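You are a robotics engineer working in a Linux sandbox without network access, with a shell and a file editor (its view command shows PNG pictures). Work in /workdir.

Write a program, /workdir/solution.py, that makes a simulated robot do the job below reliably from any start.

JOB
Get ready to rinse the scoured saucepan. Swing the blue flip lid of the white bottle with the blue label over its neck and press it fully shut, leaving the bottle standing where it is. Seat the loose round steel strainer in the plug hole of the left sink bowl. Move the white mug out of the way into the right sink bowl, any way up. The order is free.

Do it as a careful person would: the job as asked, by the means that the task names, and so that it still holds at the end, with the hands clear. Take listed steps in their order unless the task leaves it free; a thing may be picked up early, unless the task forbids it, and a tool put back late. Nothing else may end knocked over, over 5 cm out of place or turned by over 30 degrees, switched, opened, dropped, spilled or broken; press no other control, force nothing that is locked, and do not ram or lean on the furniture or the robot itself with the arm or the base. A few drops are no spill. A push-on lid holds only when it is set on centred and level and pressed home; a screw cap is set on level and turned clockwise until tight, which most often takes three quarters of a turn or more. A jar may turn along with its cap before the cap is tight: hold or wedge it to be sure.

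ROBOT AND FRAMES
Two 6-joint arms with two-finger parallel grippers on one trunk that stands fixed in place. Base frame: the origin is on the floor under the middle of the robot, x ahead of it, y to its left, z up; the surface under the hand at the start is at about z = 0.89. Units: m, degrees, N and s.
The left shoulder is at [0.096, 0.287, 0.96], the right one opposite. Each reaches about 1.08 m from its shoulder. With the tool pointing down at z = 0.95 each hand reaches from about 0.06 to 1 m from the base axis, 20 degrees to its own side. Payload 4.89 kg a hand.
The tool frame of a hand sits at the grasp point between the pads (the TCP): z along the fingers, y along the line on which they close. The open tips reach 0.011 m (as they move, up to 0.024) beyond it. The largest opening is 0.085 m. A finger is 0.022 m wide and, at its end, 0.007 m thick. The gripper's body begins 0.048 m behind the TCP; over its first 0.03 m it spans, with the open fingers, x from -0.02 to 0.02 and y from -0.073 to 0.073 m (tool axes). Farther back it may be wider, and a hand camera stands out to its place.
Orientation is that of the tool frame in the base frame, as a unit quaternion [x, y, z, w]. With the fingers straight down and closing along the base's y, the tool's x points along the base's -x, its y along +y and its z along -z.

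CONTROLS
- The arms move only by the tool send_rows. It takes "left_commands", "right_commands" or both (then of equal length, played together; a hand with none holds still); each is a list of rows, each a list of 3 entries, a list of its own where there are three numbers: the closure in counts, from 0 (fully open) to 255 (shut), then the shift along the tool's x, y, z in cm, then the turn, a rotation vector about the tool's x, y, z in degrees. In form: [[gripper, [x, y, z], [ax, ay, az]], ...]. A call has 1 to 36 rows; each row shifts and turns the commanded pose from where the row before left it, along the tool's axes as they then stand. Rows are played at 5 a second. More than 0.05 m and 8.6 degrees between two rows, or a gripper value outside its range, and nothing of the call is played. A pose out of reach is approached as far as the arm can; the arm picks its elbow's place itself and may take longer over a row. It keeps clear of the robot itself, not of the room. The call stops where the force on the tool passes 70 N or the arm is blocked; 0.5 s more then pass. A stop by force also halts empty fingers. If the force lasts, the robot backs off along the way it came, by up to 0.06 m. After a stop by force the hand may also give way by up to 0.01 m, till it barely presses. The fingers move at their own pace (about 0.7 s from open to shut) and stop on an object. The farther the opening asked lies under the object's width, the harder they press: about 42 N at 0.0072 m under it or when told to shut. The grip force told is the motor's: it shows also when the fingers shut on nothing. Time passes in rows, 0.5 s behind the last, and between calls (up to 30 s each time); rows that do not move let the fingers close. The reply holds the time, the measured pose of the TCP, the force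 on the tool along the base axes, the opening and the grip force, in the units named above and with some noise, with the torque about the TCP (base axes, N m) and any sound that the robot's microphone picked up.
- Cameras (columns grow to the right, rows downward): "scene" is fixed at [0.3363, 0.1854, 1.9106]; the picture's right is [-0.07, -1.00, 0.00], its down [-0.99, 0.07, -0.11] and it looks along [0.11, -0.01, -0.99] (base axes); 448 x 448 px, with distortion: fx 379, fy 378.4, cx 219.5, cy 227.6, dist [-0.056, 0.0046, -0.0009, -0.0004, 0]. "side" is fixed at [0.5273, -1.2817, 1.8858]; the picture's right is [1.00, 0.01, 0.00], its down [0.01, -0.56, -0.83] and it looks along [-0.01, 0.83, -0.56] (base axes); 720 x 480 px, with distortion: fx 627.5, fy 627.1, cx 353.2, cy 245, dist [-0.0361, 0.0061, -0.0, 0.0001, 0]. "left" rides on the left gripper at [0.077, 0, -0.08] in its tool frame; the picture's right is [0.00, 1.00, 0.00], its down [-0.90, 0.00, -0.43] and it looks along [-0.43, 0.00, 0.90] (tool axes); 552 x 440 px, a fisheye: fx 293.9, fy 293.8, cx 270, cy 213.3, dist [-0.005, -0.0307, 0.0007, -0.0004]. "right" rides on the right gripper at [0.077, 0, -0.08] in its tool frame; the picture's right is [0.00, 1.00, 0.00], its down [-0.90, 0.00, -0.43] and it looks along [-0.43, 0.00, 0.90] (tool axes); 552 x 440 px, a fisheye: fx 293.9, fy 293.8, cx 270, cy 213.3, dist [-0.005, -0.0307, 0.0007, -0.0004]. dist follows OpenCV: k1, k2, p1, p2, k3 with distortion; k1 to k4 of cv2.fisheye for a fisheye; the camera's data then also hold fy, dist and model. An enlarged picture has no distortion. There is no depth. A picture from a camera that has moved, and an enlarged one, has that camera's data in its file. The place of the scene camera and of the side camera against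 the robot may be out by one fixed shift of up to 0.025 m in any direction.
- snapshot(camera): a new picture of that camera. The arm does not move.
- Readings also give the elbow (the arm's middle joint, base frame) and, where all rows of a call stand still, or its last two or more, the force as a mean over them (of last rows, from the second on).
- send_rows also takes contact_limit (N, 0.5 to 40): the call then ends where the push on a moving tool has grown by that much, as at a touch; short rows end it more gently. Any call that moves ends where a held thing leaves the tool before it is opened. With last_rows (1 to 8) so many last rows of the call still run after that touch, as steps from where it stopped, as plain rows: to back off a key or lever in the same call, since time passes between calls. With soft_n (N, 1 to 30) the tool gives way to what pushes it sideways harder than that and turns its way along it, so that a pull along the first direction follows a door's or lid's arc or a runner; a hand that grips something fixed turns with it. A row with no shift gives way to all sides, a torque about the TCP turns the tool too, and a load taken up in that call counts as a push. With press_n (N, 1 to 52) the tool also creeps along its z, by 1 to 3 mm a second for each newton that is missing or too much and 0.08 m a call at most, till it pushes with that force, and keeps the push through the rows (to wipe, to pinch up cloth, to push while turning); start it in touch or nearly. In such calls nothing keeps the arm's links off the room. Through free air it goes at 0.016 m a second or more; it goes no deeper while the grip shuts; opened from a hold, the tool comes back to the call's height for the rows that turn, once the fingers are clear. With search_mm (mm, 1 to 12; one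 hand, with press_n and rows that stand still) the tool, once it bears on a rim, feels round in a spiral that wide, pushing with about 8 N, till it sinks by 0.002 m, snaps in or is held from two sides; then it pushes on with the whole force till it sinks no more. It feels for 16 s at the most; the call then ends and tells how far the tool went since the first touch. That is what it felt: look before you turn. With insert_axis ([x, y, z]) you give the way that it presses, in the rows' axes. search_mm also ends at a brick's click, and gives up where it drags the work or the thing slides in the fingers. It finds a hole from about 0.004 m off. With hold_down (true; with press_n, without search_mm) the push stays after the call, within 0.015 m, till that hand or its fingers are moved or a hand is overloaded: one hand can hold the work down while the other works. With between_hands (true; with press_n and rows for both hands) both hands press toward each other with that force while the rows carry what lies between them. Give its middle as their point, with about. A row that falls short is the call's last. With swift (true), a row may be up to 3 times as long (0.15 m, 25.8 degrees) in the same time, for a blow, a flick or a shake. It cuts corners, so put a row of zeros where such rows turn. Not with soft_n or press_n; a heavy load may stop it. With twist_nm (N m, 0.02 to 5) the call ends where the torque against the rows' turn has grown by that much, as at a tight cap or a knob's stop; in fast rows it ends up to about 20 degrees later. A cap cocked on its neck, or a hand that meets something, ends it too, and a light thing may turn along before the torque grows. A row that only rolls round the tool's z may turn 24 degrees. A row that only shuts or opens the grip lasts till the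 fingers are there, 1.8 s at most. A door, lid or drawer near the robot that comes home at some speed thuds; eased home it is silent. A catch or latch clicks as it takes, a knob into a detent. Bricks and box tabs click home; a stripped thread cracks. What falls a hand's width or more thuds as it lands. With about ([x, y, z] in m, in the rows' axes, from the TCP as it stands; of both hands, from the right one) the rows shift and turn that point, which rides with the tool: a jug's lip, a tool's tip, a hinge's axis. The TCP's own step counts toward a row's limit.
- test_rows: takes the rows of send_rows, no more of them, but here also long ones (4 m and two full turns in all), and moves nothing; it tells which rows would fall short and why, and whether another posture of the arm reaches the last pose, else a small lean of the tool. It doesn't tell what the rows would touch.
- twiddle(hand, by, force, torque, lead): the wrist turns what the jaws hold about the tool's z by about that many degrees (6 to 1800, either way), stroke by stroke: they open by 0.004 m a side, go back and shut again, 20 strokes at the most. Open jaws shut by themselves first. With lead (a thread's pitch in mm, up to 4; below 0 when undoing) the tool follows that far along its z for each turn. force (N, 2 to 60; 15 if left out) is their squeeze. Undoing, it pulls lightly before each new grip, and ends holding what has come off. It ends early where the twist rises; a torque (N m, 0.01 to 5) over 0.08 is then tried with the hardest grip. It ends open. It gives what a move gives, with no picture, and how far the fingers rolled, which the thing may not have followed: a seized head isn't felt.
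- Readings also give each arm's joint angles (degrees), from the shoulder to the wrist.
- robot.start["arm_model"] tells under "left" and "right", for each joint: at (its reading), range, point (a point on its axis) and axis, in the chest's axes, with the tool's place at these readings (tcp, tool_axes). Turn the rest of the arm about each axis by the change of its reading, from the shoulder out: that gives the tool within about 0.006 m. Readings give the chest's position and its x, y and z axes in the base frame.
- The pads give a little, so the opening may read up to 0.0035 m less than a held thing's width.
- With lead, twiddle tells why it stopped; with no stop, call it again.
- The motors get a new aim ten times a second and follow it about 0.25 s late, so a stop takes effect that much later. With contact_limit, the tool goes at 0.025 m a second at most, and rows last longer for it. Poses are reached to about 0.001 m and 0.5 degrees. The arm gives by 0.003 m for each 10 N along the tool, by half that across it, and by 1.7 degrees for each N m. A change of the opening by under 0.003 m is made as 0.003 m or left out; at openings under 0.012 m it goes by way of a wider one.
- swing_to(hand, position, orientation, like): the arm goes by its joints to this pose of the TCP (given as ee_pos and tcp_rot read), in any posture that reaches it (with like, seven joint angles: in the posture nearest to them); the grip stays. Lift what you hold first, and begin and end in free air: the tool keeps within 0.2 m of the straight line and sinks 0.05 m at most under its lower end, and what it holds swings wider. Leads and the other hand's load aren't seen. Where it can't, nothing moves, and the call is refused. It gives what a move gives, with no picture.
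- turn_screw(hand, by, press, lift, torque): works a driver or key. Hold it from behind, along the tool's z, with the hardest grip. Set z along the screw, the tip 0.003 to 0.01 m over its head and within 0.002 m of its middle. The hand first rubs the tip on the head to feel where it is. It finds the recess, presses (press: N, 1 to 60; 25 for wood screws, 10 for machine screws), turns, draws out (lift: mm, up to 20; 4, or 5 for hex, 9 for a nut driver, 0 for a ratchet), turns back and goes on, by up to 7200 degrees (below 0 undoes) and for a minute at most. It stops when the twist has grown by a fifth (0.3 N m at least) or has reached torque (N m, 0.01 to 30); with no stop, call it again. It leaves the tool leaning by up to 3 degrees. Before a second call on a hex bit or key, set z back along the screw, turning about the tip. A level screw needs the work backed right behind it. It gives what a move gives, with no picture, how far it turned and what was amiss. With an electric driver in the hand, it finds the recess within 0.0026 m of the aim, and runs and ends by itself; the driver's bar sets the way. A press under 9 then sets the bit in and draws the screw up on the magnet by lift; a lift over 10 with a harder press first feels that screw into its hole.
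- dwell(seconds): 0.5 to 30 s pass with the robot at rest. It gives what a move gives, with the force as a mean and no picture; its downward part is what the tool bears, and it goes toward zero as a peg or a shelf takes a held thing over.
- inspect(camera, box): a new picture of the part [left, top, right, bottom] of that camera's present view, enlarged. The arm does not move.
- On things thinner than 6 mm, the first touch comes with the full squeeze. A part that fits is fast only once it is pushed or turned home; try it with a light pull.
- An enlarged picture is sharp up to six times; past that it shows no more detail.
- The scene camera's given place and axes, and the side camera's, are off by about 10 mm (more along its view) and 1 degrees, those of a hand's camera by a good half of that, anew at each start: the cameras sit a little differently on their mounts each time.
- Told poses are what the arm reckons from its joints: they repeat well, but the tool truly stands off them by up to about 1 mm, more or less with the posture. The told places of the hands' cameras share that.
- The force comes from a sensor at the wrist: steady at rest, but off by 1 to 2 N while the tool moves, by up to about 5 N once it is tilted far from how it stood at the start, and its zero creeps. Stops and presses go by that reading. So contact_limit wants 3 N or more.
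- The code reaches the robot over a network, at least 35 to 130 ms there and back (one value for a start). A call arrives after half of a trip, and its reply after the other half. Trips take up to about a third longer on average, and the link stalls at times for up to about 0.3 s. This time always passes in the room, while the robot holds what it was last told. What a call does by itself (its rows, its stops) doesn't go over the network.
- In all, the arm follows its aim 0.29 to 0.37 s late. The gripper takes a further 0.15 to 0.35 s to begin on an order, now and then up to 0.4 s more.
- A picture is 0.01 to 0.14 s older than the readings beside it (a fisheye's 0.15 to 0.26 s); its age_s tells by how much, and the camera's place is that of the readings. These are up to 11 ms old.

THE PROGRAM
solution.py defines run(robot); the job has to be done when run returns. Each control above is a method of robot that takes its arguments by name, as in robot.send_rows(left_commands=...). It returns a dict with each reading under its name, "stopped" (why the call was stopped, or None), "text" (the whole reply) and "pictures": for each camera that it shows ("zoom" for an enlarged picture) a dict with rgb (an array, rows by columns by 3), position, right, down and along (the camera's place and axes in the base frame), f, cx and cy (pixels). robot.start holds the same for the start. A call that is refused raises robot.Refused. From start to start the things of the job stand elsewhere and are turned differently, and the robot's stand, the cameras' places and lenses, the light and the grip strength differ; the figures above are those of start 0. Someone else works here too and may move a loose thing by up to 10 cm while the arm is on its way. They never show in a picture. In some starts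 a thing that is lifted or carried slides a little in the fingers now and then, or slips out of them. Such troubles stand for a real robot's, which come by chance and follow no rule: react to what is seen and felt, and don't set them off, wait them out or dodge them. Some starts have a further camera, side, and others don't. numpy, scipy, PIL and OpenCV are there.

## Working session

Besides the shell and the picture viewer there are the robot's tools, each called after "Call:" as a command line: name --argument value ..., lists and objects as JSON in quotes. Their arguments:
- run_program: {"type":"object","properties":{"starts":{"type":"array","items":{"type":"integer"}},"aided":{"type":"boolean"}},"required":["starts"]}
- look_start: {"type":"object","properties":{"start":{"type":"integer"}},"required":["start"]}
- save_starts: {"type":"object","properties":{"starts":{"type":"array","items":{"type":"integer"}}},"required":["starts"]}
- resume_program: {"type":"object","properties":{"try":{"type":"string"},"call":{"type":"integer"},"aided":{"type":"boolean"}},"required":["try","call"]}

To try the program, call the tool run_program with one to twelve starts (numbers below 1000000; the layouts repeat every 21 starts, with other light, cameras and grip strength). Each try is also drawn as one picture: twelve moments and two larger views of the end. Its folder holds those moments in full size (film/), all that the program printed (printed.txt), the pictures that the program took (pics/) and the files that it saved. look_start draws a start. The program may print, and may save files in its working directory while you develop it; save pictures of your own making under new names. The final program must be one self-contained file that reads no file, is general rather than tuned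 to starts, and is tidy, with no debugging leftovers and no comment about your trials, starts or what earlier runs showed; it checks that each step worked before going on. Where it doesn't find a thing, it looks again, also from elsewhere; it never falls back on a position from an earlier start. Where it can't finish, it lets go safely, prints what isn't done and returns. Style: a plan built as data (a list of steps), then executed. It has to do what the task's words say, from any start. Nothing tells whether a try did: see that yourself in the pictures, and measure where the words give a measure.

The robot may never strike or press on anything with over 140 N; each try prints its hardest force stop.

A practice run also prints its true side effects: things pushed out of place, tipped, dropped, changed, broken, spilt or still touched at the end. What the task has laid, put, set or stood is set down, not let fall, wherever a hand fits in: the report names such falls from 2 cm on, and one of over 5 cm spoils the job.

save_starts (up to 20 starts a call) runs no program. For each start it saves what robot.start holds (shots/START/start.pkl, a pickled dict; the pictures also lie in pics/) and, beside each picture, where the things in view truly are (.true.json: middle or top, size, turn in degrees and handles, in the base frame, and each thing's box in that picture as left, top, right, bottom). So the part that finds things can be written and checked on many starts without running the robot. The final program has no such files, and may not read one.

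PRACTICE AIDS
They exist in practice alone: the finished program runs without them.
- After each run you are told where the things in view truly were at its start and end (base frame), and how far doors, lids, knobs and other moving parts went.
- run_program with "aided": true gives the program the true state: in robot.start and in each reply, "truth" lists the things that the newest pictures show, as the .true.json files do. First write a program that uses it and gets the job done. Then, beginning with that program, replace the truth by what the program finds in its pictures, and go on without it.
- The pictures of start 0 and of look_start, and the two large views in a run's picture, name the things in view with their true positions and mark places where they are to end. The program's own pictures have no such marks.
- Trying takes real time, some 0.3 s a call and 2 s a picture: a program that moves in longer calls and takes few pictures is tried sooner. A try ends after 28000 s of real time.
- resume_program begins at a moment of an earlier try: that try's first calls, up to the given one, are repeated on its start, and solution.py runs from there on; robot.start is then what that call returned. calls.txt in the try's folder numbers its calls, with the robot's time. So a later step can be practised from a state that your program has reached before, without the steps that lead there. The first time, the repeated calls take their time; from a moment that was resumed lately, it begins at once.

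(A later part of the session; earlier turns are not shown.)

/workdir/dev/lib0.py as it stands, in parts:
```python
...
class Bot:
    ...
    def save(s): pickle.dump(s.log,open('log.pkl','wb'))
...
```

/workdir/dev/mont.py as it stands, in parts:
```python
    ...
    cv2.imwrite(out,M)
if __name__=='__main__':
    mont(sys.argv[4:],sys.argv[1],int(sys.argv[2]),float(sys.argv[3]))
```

```bash
cd /workdir; cat > dev/show.py <<'E'
import sys,pickle,cv2,numpy as np
def grid(ims,out,cols=3,scale=1,labels=None):
    ims=[cv2.resize(np.ascontiguousarray(i),None,fx=scale,fy=scale,interpolation=cv2.INTER_CUBIC if scale>1 else cv2.INTER_AREA) for i in ims]
    ims=[i if i.ndim==3 else np.dstack([i]*3) for i in ims]
    h=max(i.shape[0] for i in ims); w=max(i.shape[1] for i in ims)
    M=np.zeros(((len(ims)+cols-1)//cols*h,cols*w,3),np.uint8)
    for k,i in enumerate(ims):
        M[k//cols*h:k//cols*h+i.shape[0],k%cols*w:k%cols*w+i.shape[1]]=i
        cv2.putText(M,str(labels[k] if labels else k),(k%cols*w+3,k//cols*h+14),0,0.5,(255,255,0),1)
    cv2.imwrite(out,M[...,::-1])
if __name__=='__main__':
    L=pickle.load(open(sys.argv[1]+'/log.pkl','rb'))
    I=[i for i,e in enumerate(L) if e['tag'] in sys.argv[5:] or str(i) in sys.argv[5:] or len(sys.argv)==5]
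    grid([L[i]['pic']['rgb'] for i in I],sys.argv[2],int(sys.argv[3]),float(sys.argv[4]),[f"{i} {L[i]['cam']} {L[i]['tag']}" for i in I])
E
python3 dev/show.py runs/007_start0 dev/a.png 4 0.7 rhole strainer;  python3 dev/show.py runs/007_start0 dev/b.png 3 1 L
```

```text
(no output)
```

View /workdir/dev/a.png

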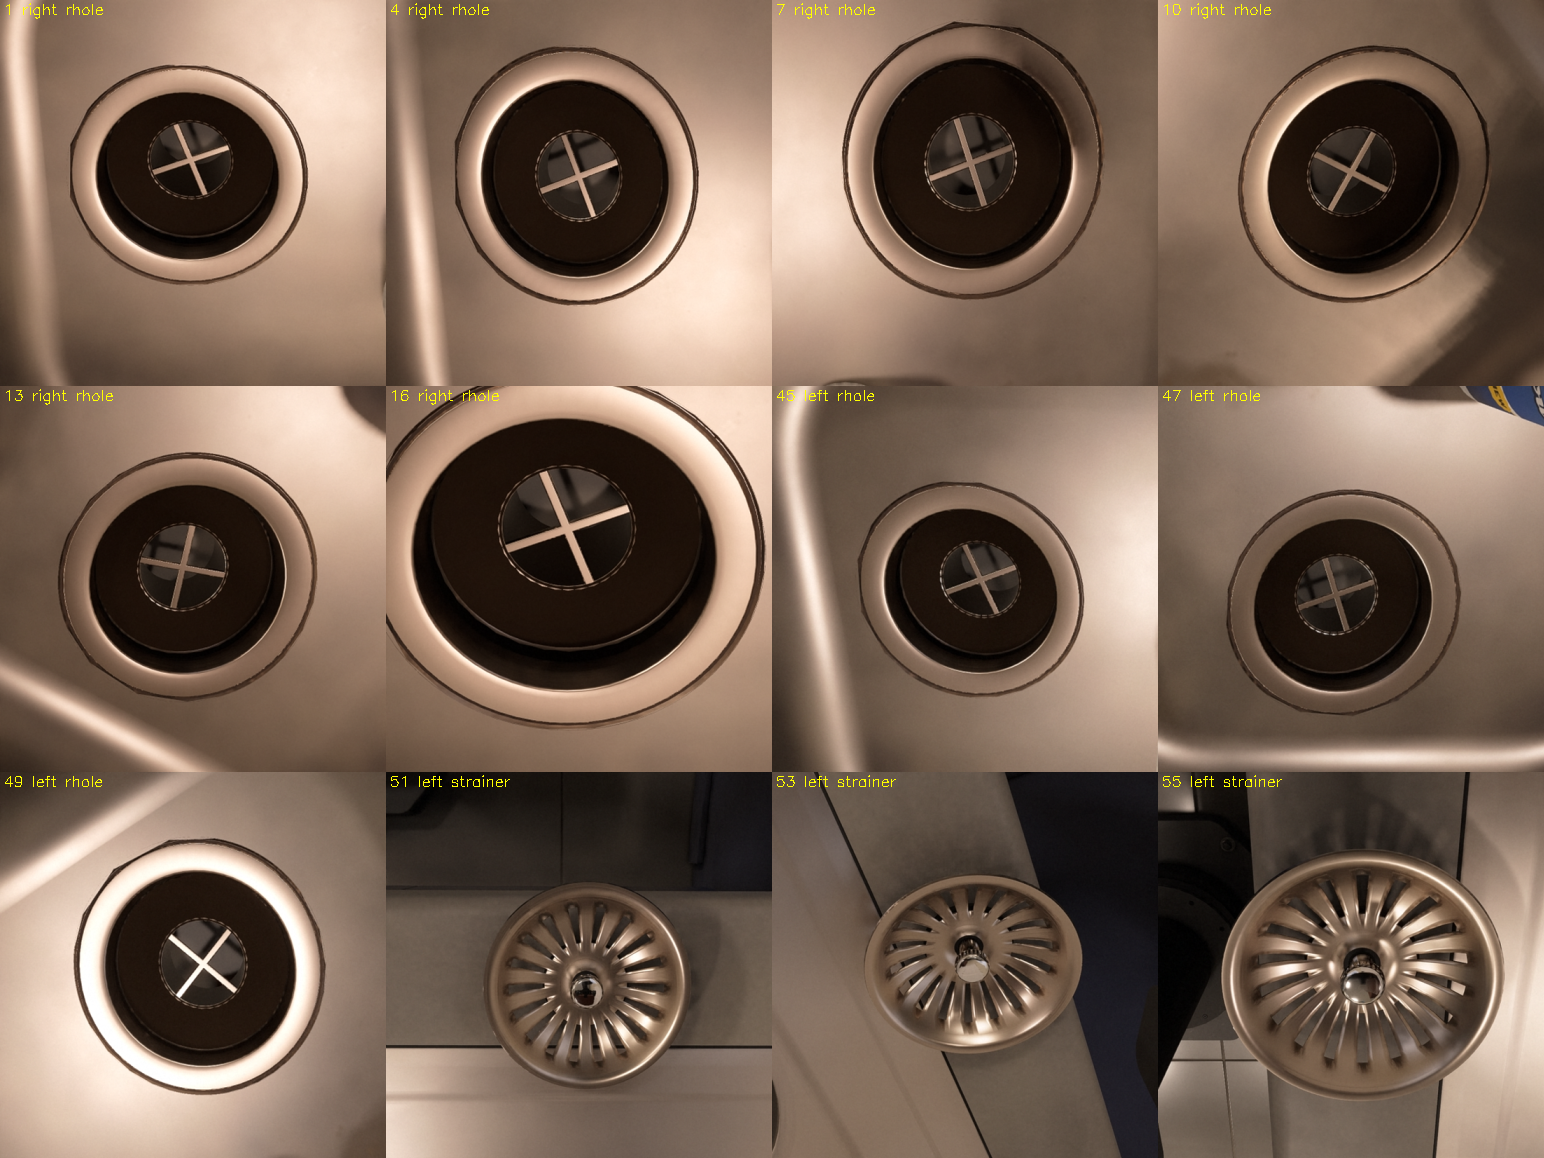

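View /workdir/dev/b.png

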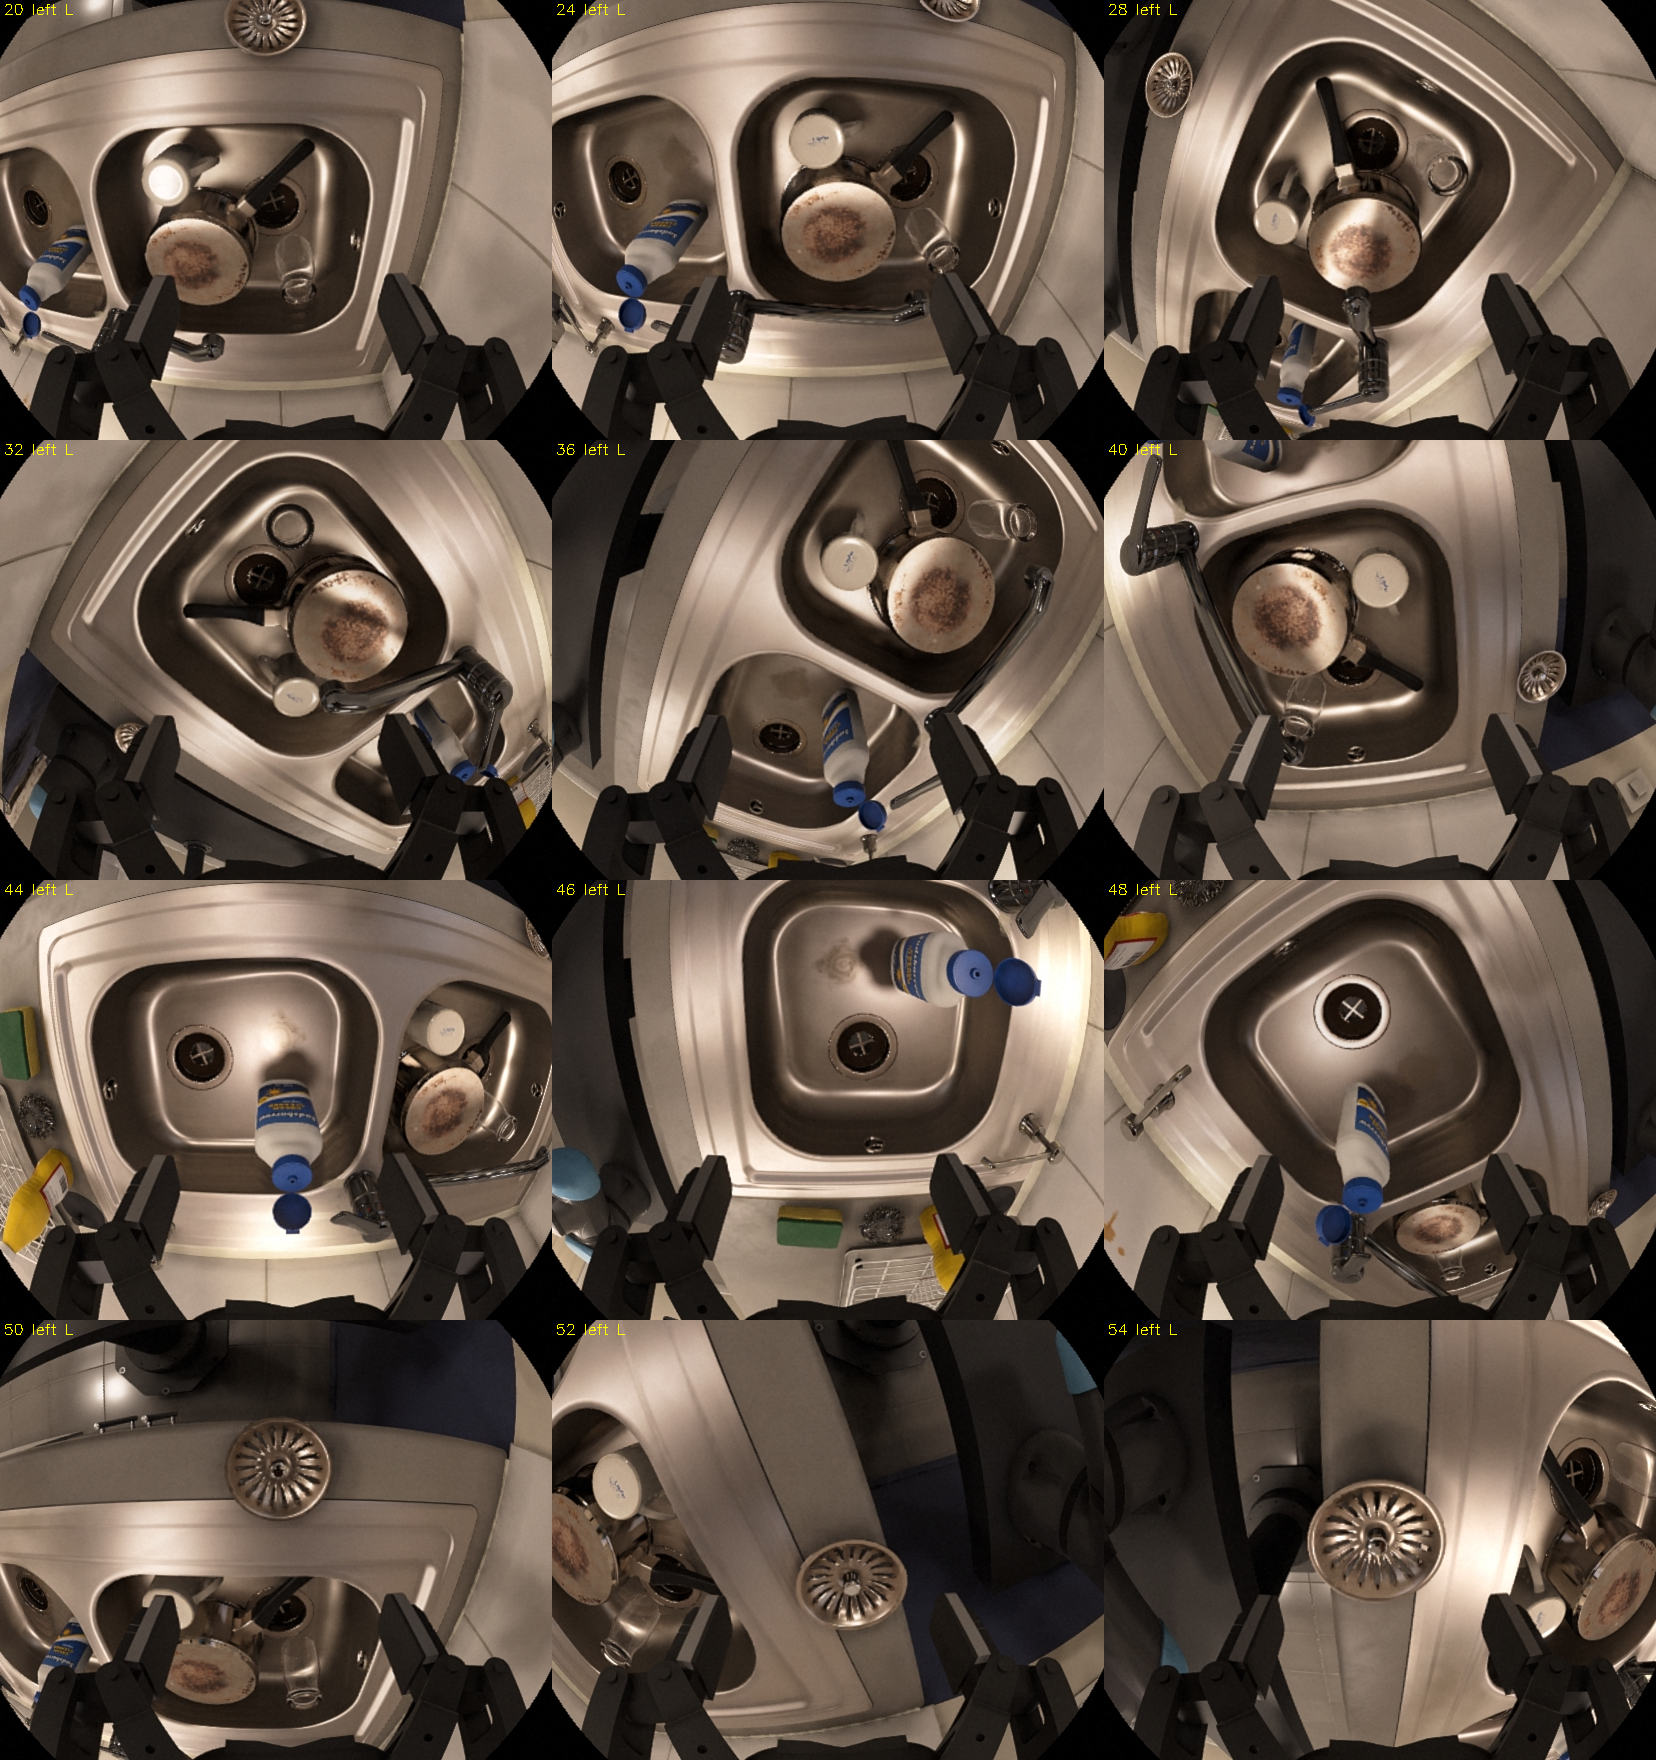

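```bash
cd /workdir; cat > dev/geo.py <<'E'
import numpy as np, cv2, pickle
from scipy.spatial.transform import Rotation as Rot
from scipy.optimize import least_squares
from scipy.ndimage import map_coordinates, gaussian_filter1d
class View:
    def __init__(s,pic,mount=np.zeros(6)):
        s.pic=pic; s.rgb=pic['rgb']
        A=np.array([pic['right'],pic['down'],pic['along']]).T
        s.pos=pic['position']+A@mount[:3]; s.A=A@Rot.from_rotvec(mount[3:]).as_matrix()
        s.f=np.array([pic['f'],pic.get('fy',pic['f'])]); s.c=np.array([pic['cx'],pic['cy']])
        s.k=pic['dist'] if pic.get('model')=='fisheye' else None
    def bend(s,t):
        k=s.k; return t*(1+k[0]*t**2+k[1]*t**4+k[2]*t**6+k[3]*t**8)
    def px(s,P):
        d=(np.asarray(P,float)-s.pos)@s.A
        if s.k is None: return s.c+s.f*d[...,:2]/np.maximum(d[...,2:],1e-6)
        r=np.hypot(d[...,0],d[...,1])+1e-12; t=np.minimum(np.arctan2(r,d[...,2]),1.45)
        return s.c+s.f*d[...,:2]*(s.bend(t)/r)[...,None]
    def rays(s,uv):
        m=(np.asarray(uv,float)-s.c)/s.f
        if s.k is not None:
            r=np.hypot(m[...,0],m[...,1])+1e-12; T=np.linspace(0,1.45,3000)
            m=m*(np.tan(np.interp(r,s.bend(T),T))/r)[...,None]
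        d=np.concatenate([m,np.ones_like(m[...,:1])],-1)@s.A.T
        return d/np.linalg.norm(d,axis=-1,keepdims=True)
    def on(s,uv,z):
        d=s.rays(uv); return s.pos+d*((z-s.pos[2])/d[...,2])[...,None]
    def plan(s,c,z,half,res):
        g=np.arange(-half,half+res/2,res); X,Y=np.meshgrid(c[0]-g,c[1]-g,indexing='ij')
        uv=s.px(np.dstack([X,Y,np.full_like(X,z)])).astype(np.float32)
        return cv2.remap(s.rgb,uv[...,0],uv[...,1],cv2.INTER_LINEAR)
def rim(v,c,r,span,sign=1,n=90):
    a=np.arange(n)*2*np.pi/n; rr=r+np.linspace(-span,span,81)
    P=np.dstack([c[0]+np.outer(np.cos(a),rr),c[1]+np.outer(np.sin(a),rr),np.full((n,81),c[2])])
    uv=v.px(P); g=v.rgb.astype(float).mean(2)
    I=map_coordinates(g,[uv[...,1],uv[...,0]],order=1,cval=np.nan)
    D=gaussian_filter1d(I,1.5,axis=1,order=1); D=D*sign if sign else abs(D)
    ok=~np.isnan(D).any(1); D=np.nan_to_num(D); j=D[:,1:-1].argmax(1)+1; i=np.arange(n)
    off=0.5*(D[i,j-1]-D[i,j+1])/(D[i,j-1]-2*D[i,j]+D[i,j+1]-1e-9)
    return (uv[i,j]+np.clip(off,-1,1)[:,None]*(uv[i,j+1]-uv[i,j-1])/2)[ok]
def tri(obs):
    A=np.zeros((3,3)); b=np.zeros(3)
    for v,uv in obs:
        d=v.rays(uv); M=np.eye(3)-np.outer(d,d); A+=M; b+=M@v.pos
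    P=np.linalg.solve(A,b)
    return P.round(4),[round(float(np.linalg.norm(v.px(P)-uv)),1) for v,uv in obs]
E
cat > dev/cal1.py <<'E'
import sys; sys.path.insert(0,'dev')
from geo import *
np.set_printoptions(precision=4,suppress=True,linewidth=150)
L=pickle.load(open('runs/007_start0/log.pkl','rb'))
def solve(items,circ):
    names=list(circ); x=np.r_[np.zeros(6),np.concatenate([circ[n][:4] for n in names])]
    for span in(0.012,0.005,0.002,0.0015):
        E=[]
        for i,n in items:
            k=6+4*names.index(n); E.append((i,k,rim(View(L[i]['pic'],x[:6]),x[k:k+3],x[k+3],span,circ[n][4])))
        def f(x,sep=False):
            o=[(np.linalg.norm(View(L[i]['pic'],x[:6]).on(uv,x[k+2])[:,:2]-x[k:k+2],axis=1)-x[k+3])*1000 for i,k,uv in E]
            return o if sep else np.concatenate(o+[x[:3]/0.01,x[3:6]/0.02])
        x=least_squares(f,x,loss='cauchy',f_scale=span*150,x_scale=0.001).x
    print('mount mm',x[:3]*1000,'deg',np.degrees(x[3:6]))
    for j,n in enumerate(names): print(n,x[6+4*j:10+4*j])
    print([(i,round(float(np.median(abs(r))),2)) for (i,_),r in zip(items,f(x,True))])
    return x
xr=solve([(i,'rh') for i in(1,4,7,10,13,16)],dict(rh=[0.584,-0.105,0.772,0.04,1]))
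solve([(i,'rh') for i in(0,3,6,9,12,15)],dict(rh=[0.584,-0.105,0.772,0.04,1]))
solve([(i,'rh') for i in(45,47,49)],dict(rh=[0.584,-0.105,0.772,0.04,1]))
xl=solve([(i,'rh') for i in(45,47,49)]+[(i,'lh') for i in(21,29,33)]+[(i,'mug') for i in(22,26,30,34,38,42)],dict(rh=[0.584,-0.105,0.772,0.04,1],lh=[0.584,0.385,0.772,0.04,1],mug=[0.5136,0.2409,0.853,0.034,-1]))
np.save('dev/m0.npy',np.array([xl[:6],xr[:6]]))
E
python3 dev/cal1.py
```

```text
mount mm [  -3.2367 -444.0082  922.7311] deg [-2.0426  0.8541 -1.5235]
rh [ 0.5827 -0.1078 -0.2398  0.042 ]
[(1, 0.13), (4, 0.81), (7, 0.74), (10, 0.71), (13, 0.15), (16, 0.2)]
mount mm [5.1942 0.6092 8.9981] deg [-0.7695  0.145  -3.5087]
rh [ 0.5841 -0.1062  0.7689  0.0419]
[(0, 0.41), (3, 1.2), (6, 1.31), (9, 0.98), (12, 0.49), (15, 0.57)]
mount mm [-6.6592 -4.427  -0.4345] deg [-0.4944  0.7282  0.0878]
rh [ 0.5835 -0.1108  0.7738  0.0412]
[(45, 0.09), (47, 0.08), (49, 0.13)]
mount mm [ -5.0808   8.1967 -23.5288] deg [-0.272   0.5411  0.0929]
rh [ 0.5836 -0.1109  0.7985  0.0413]
lh [0.5839 0.3852 0.7982 0.0412]
mug [0.5133 0.2425 0.8788 0.0338]
[(45, 0.1), (47, 0.12), (49, 0.2), (21, 0.11), (29, 0.13), (33, 0.17), (22, 0.14), (26, 0.12), (30, 0.13), (34, 0.1), (38, 0.14), (42, 0.06)]
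```

```bash
cd /workdir; sed -i 's/return o if sep else np.concatenate(o+\[x\[:3\]\/0.01,x\[3:6\]\/0.02\])/return o if sep else np.concatenate(o+[x[:3]*0,x[3:6]*0,[(x[8]-0.773)*100]])/; s/-0.105,0.772,0.04/-0.111,0.773,0.0412/g' dev/cal1.py; python3 dev/cal1.py; python3 dev/show.py runs/007_start0 dev/a.png 3 1 lhole; python3 dev/show.py runs/007_start0 dev/b.png 3 1 spout
```

```text
mount mm [ -0.128   31.2831 -47.4639] deg [-0.7928 -0.1757 -0.4096]
rh [ 0.5831 -0.1118  0.8417  0.0413]
[(1, 0.17), (4, 0.17), (7, 0.1), (10, 0.07), (13, 0.12), (16, 0.14)]
mount mm [-0.4413  1.2771 13.8971] deg [-0.984  -0.0852 -0.1916]
rh [ 0.5829 -0.112   0.7733  0.0411]
[(0, 0.36), (3, 0.33), (6, 0.4), (9, 0.31), (12, 0.48), (15, 0.2)]
mount mm [-6.9017 -5.5668  0.0319] deg [-0.6046  0.7531  0.1103]
rh [ 0.5835 -0.1108  0.773   0.0413]
[(45, 0.09), (47, 0.09), (49, 0.15)]
mount mm [ -5.0968   8.8605 -24.9095] deg [-0.2711  0.5429  0.0957]
rh [ 0.5836 -0.1109  0.8     0.0414]
lh [0.5839 0.3852 0.7997 0.0412]
mug [0.5133 0.2425 0.8804 0.0338]
[(45, 0.1), (47, 0.12), (49, 0.2), (21, 0.11), (29, 0.13), (33, 0.16), (22, 0.14), (26, 0.11), (30, 0.13), (34, 0.1), (38, 0.14), (42, 0.06)]
```

View /workdir/dev/a.png

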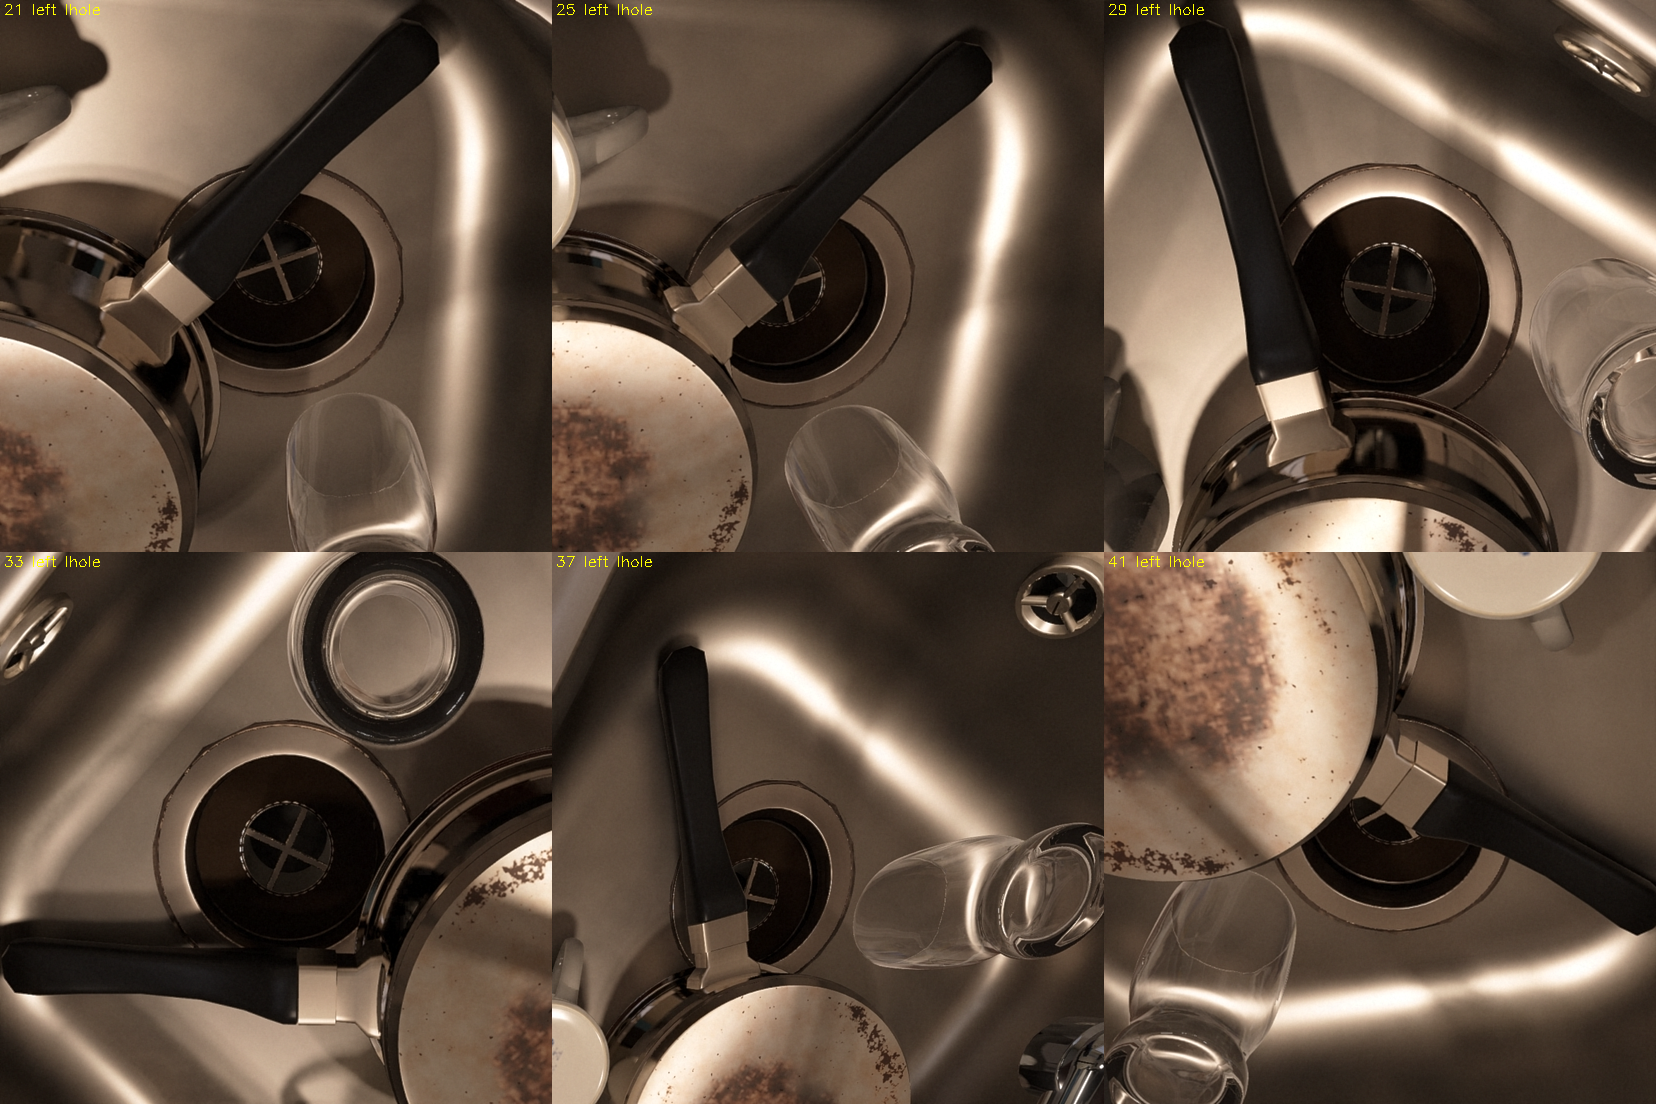

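View /workdir/dev/b.png

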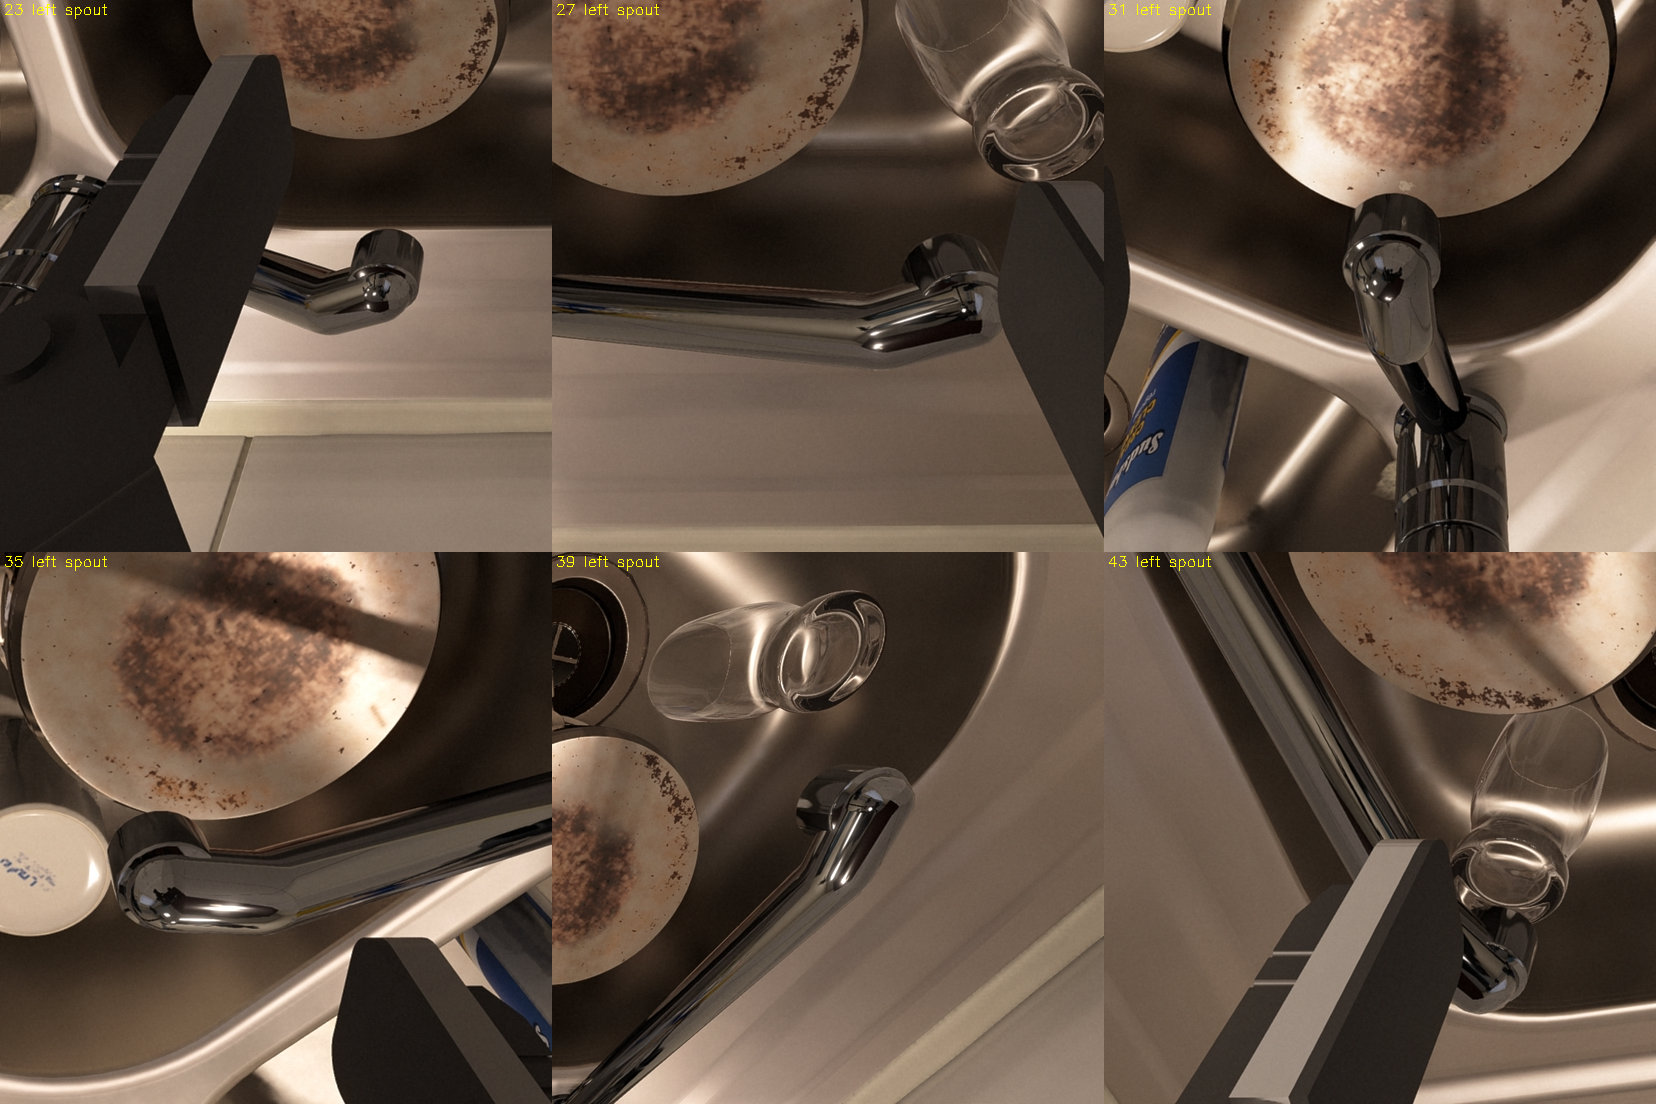

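```bash
cd /workdir; cat > dev/m1.py <<'E'
import sys; sys.path.insert(0,'dev')
from geo import *
from show import grid
np.set_printoptions(precision=4,suppress=True,linewidth=150)
L=pickle.load(open('runs/007_start0/log.pkl','rb'))
ml,mr=np.load('dev/m0.npy'); ml[:3]+=0.0268*np.array([0,-.43,.903]); mr[:3]+=0.0687*np.array([0,-.43,.903])
V=[View(e['pic'],ml if e['cam']=='left' else mr) for e in L]
def t(n,**o): print(n,*tri([(V[int(k[1:])],np.array(u,float)) for k,u in o.items()]))
def circ(n,I,c,r,sign,spans=(0.004,0.002,0.001)):
    x=np.r_[c,r]
    for sp in spans:
        E=[(i,rim(V[i],x[:3],x[3],sp,sign)) for i in I]
        f=lambda x:np.concatenate([(np.linalg.norm(V[i].on(uv,x[2])[:,:2]-x[:2],axis=1)-x[3])*1000 for i,uv in E])
        x=least_squares(f,x,loss='cauchy',f_scale=0.2,x_scale=0.001).x
    print(n,x,np.median(abs(f(x))))
if __name__=='__main__':
  print(ml,mr)
  t('ferrule top mug side',v21=(168,259),v29=(151,386),v33=(298,471),v37=(152,370))
  t('ferrule top hole side',v21=(211,302),v29=(214,369),v33=(298,414),v37=(194,358))
  t('ferrule bottom mug side',v21=(169,240),v37=(136,373),v25=(180,248))
  t('handle end',v21=(439,63),v25=(439,82),v29=(136,30),v33=(14,388),v37=(153,100))
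  t('spout tip',v23=(385,285),v27=(416,305),v31=(286,280),v35=(155,343),v39=(328,243))
  t('cross',v21=(276,265),v29=(285,290),v33=(287,297))
  t('knob',v51=((587-386)/.7,(993-772)/.7),v53=((972-772)/.7,(969-772)/.7),v55=((1363-1158)/.7,(986-772)/.7))
  circ('strainer',[51,53,55],[0.329,0.373,0.918],0.037,0,(0.002,0.001,0.001))
  circ('pan base',[24,28,32,36,40],[0.6387,0.2695,0.862],0.07,-1,(0.008,0.004,0.002))
  ims=[]
  for i,z,c in((24,0.893,(0.58,0.30)),(44,0.893,(0.58,-0.04)),(33,0.80,(0.58,0.36)),(44,0.773,(0.58,-0.04))):
    h=0.2 if i!=33 else 0.12; res=h/400
    im=V[i].plan(c,z,h,res).copy()
    for g in np.arange(-h,h+1e-6,0.04):
        k=int(round((g+h)/res)); cv2.line(im,(k,0),(k,800),(0,160,0),1); cv2.line(im,(0,k),(800,k),(0,160,0),1)
        cv2.putText(im,'%.2f'%(c[1]-g),(k+2,30),0,0.45,(0,255,255),1); cv2.putText(im,'%.2f'%(c[0]-g),(2,k-3),0,0.45,(0,255,255),1)
    ims.append(im)
  grid(ims,'dev/a.png',2)
E
python3 dev/m1.py; python3 dev/show.py runs/007_start0 dev/b.png 3 1 2 5 8 11 14 18
```

```text
[-0.0051 -0.0027 -0.0007 -0.0047  0.0095  0.0017] [-0.0001  0.0017  0.0146 -0.0138 -0.0031 -0.0071]
ferrule top mug side [0.5508 0.3442 0.8257] [1.6, 1.7, 1.1, 1.2]
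ferrule top hole side [0.5676 0.3602 0.825 ] [2.4, 1.5, 1.2, 0.7]
ferrule bottom mug side [0.5488 0.3431 0.8097] [1.2, 1.6, 1.0]
handle end [0.4868 0.4442 0.7925] [1.7, 3.0, 8.7, 3.8, 1.8]
spout tip [0.6023 0.3269 1.04  ] [5.5, 5.5, 12.2, 3.3, 8.1]
cross [0.5843 0.3853 0.7524] [0.5, 1.0, 0.4]
knob [0.3284 0.3735 0.9183] [0.5, 0.2, 0.9]
strainer [0.3279 0.3718 0.9193 0.0369] 0.38503571533809666
pan base [0.6367 0.2717 0.8621 0.0769] 0.5520026848303341
```

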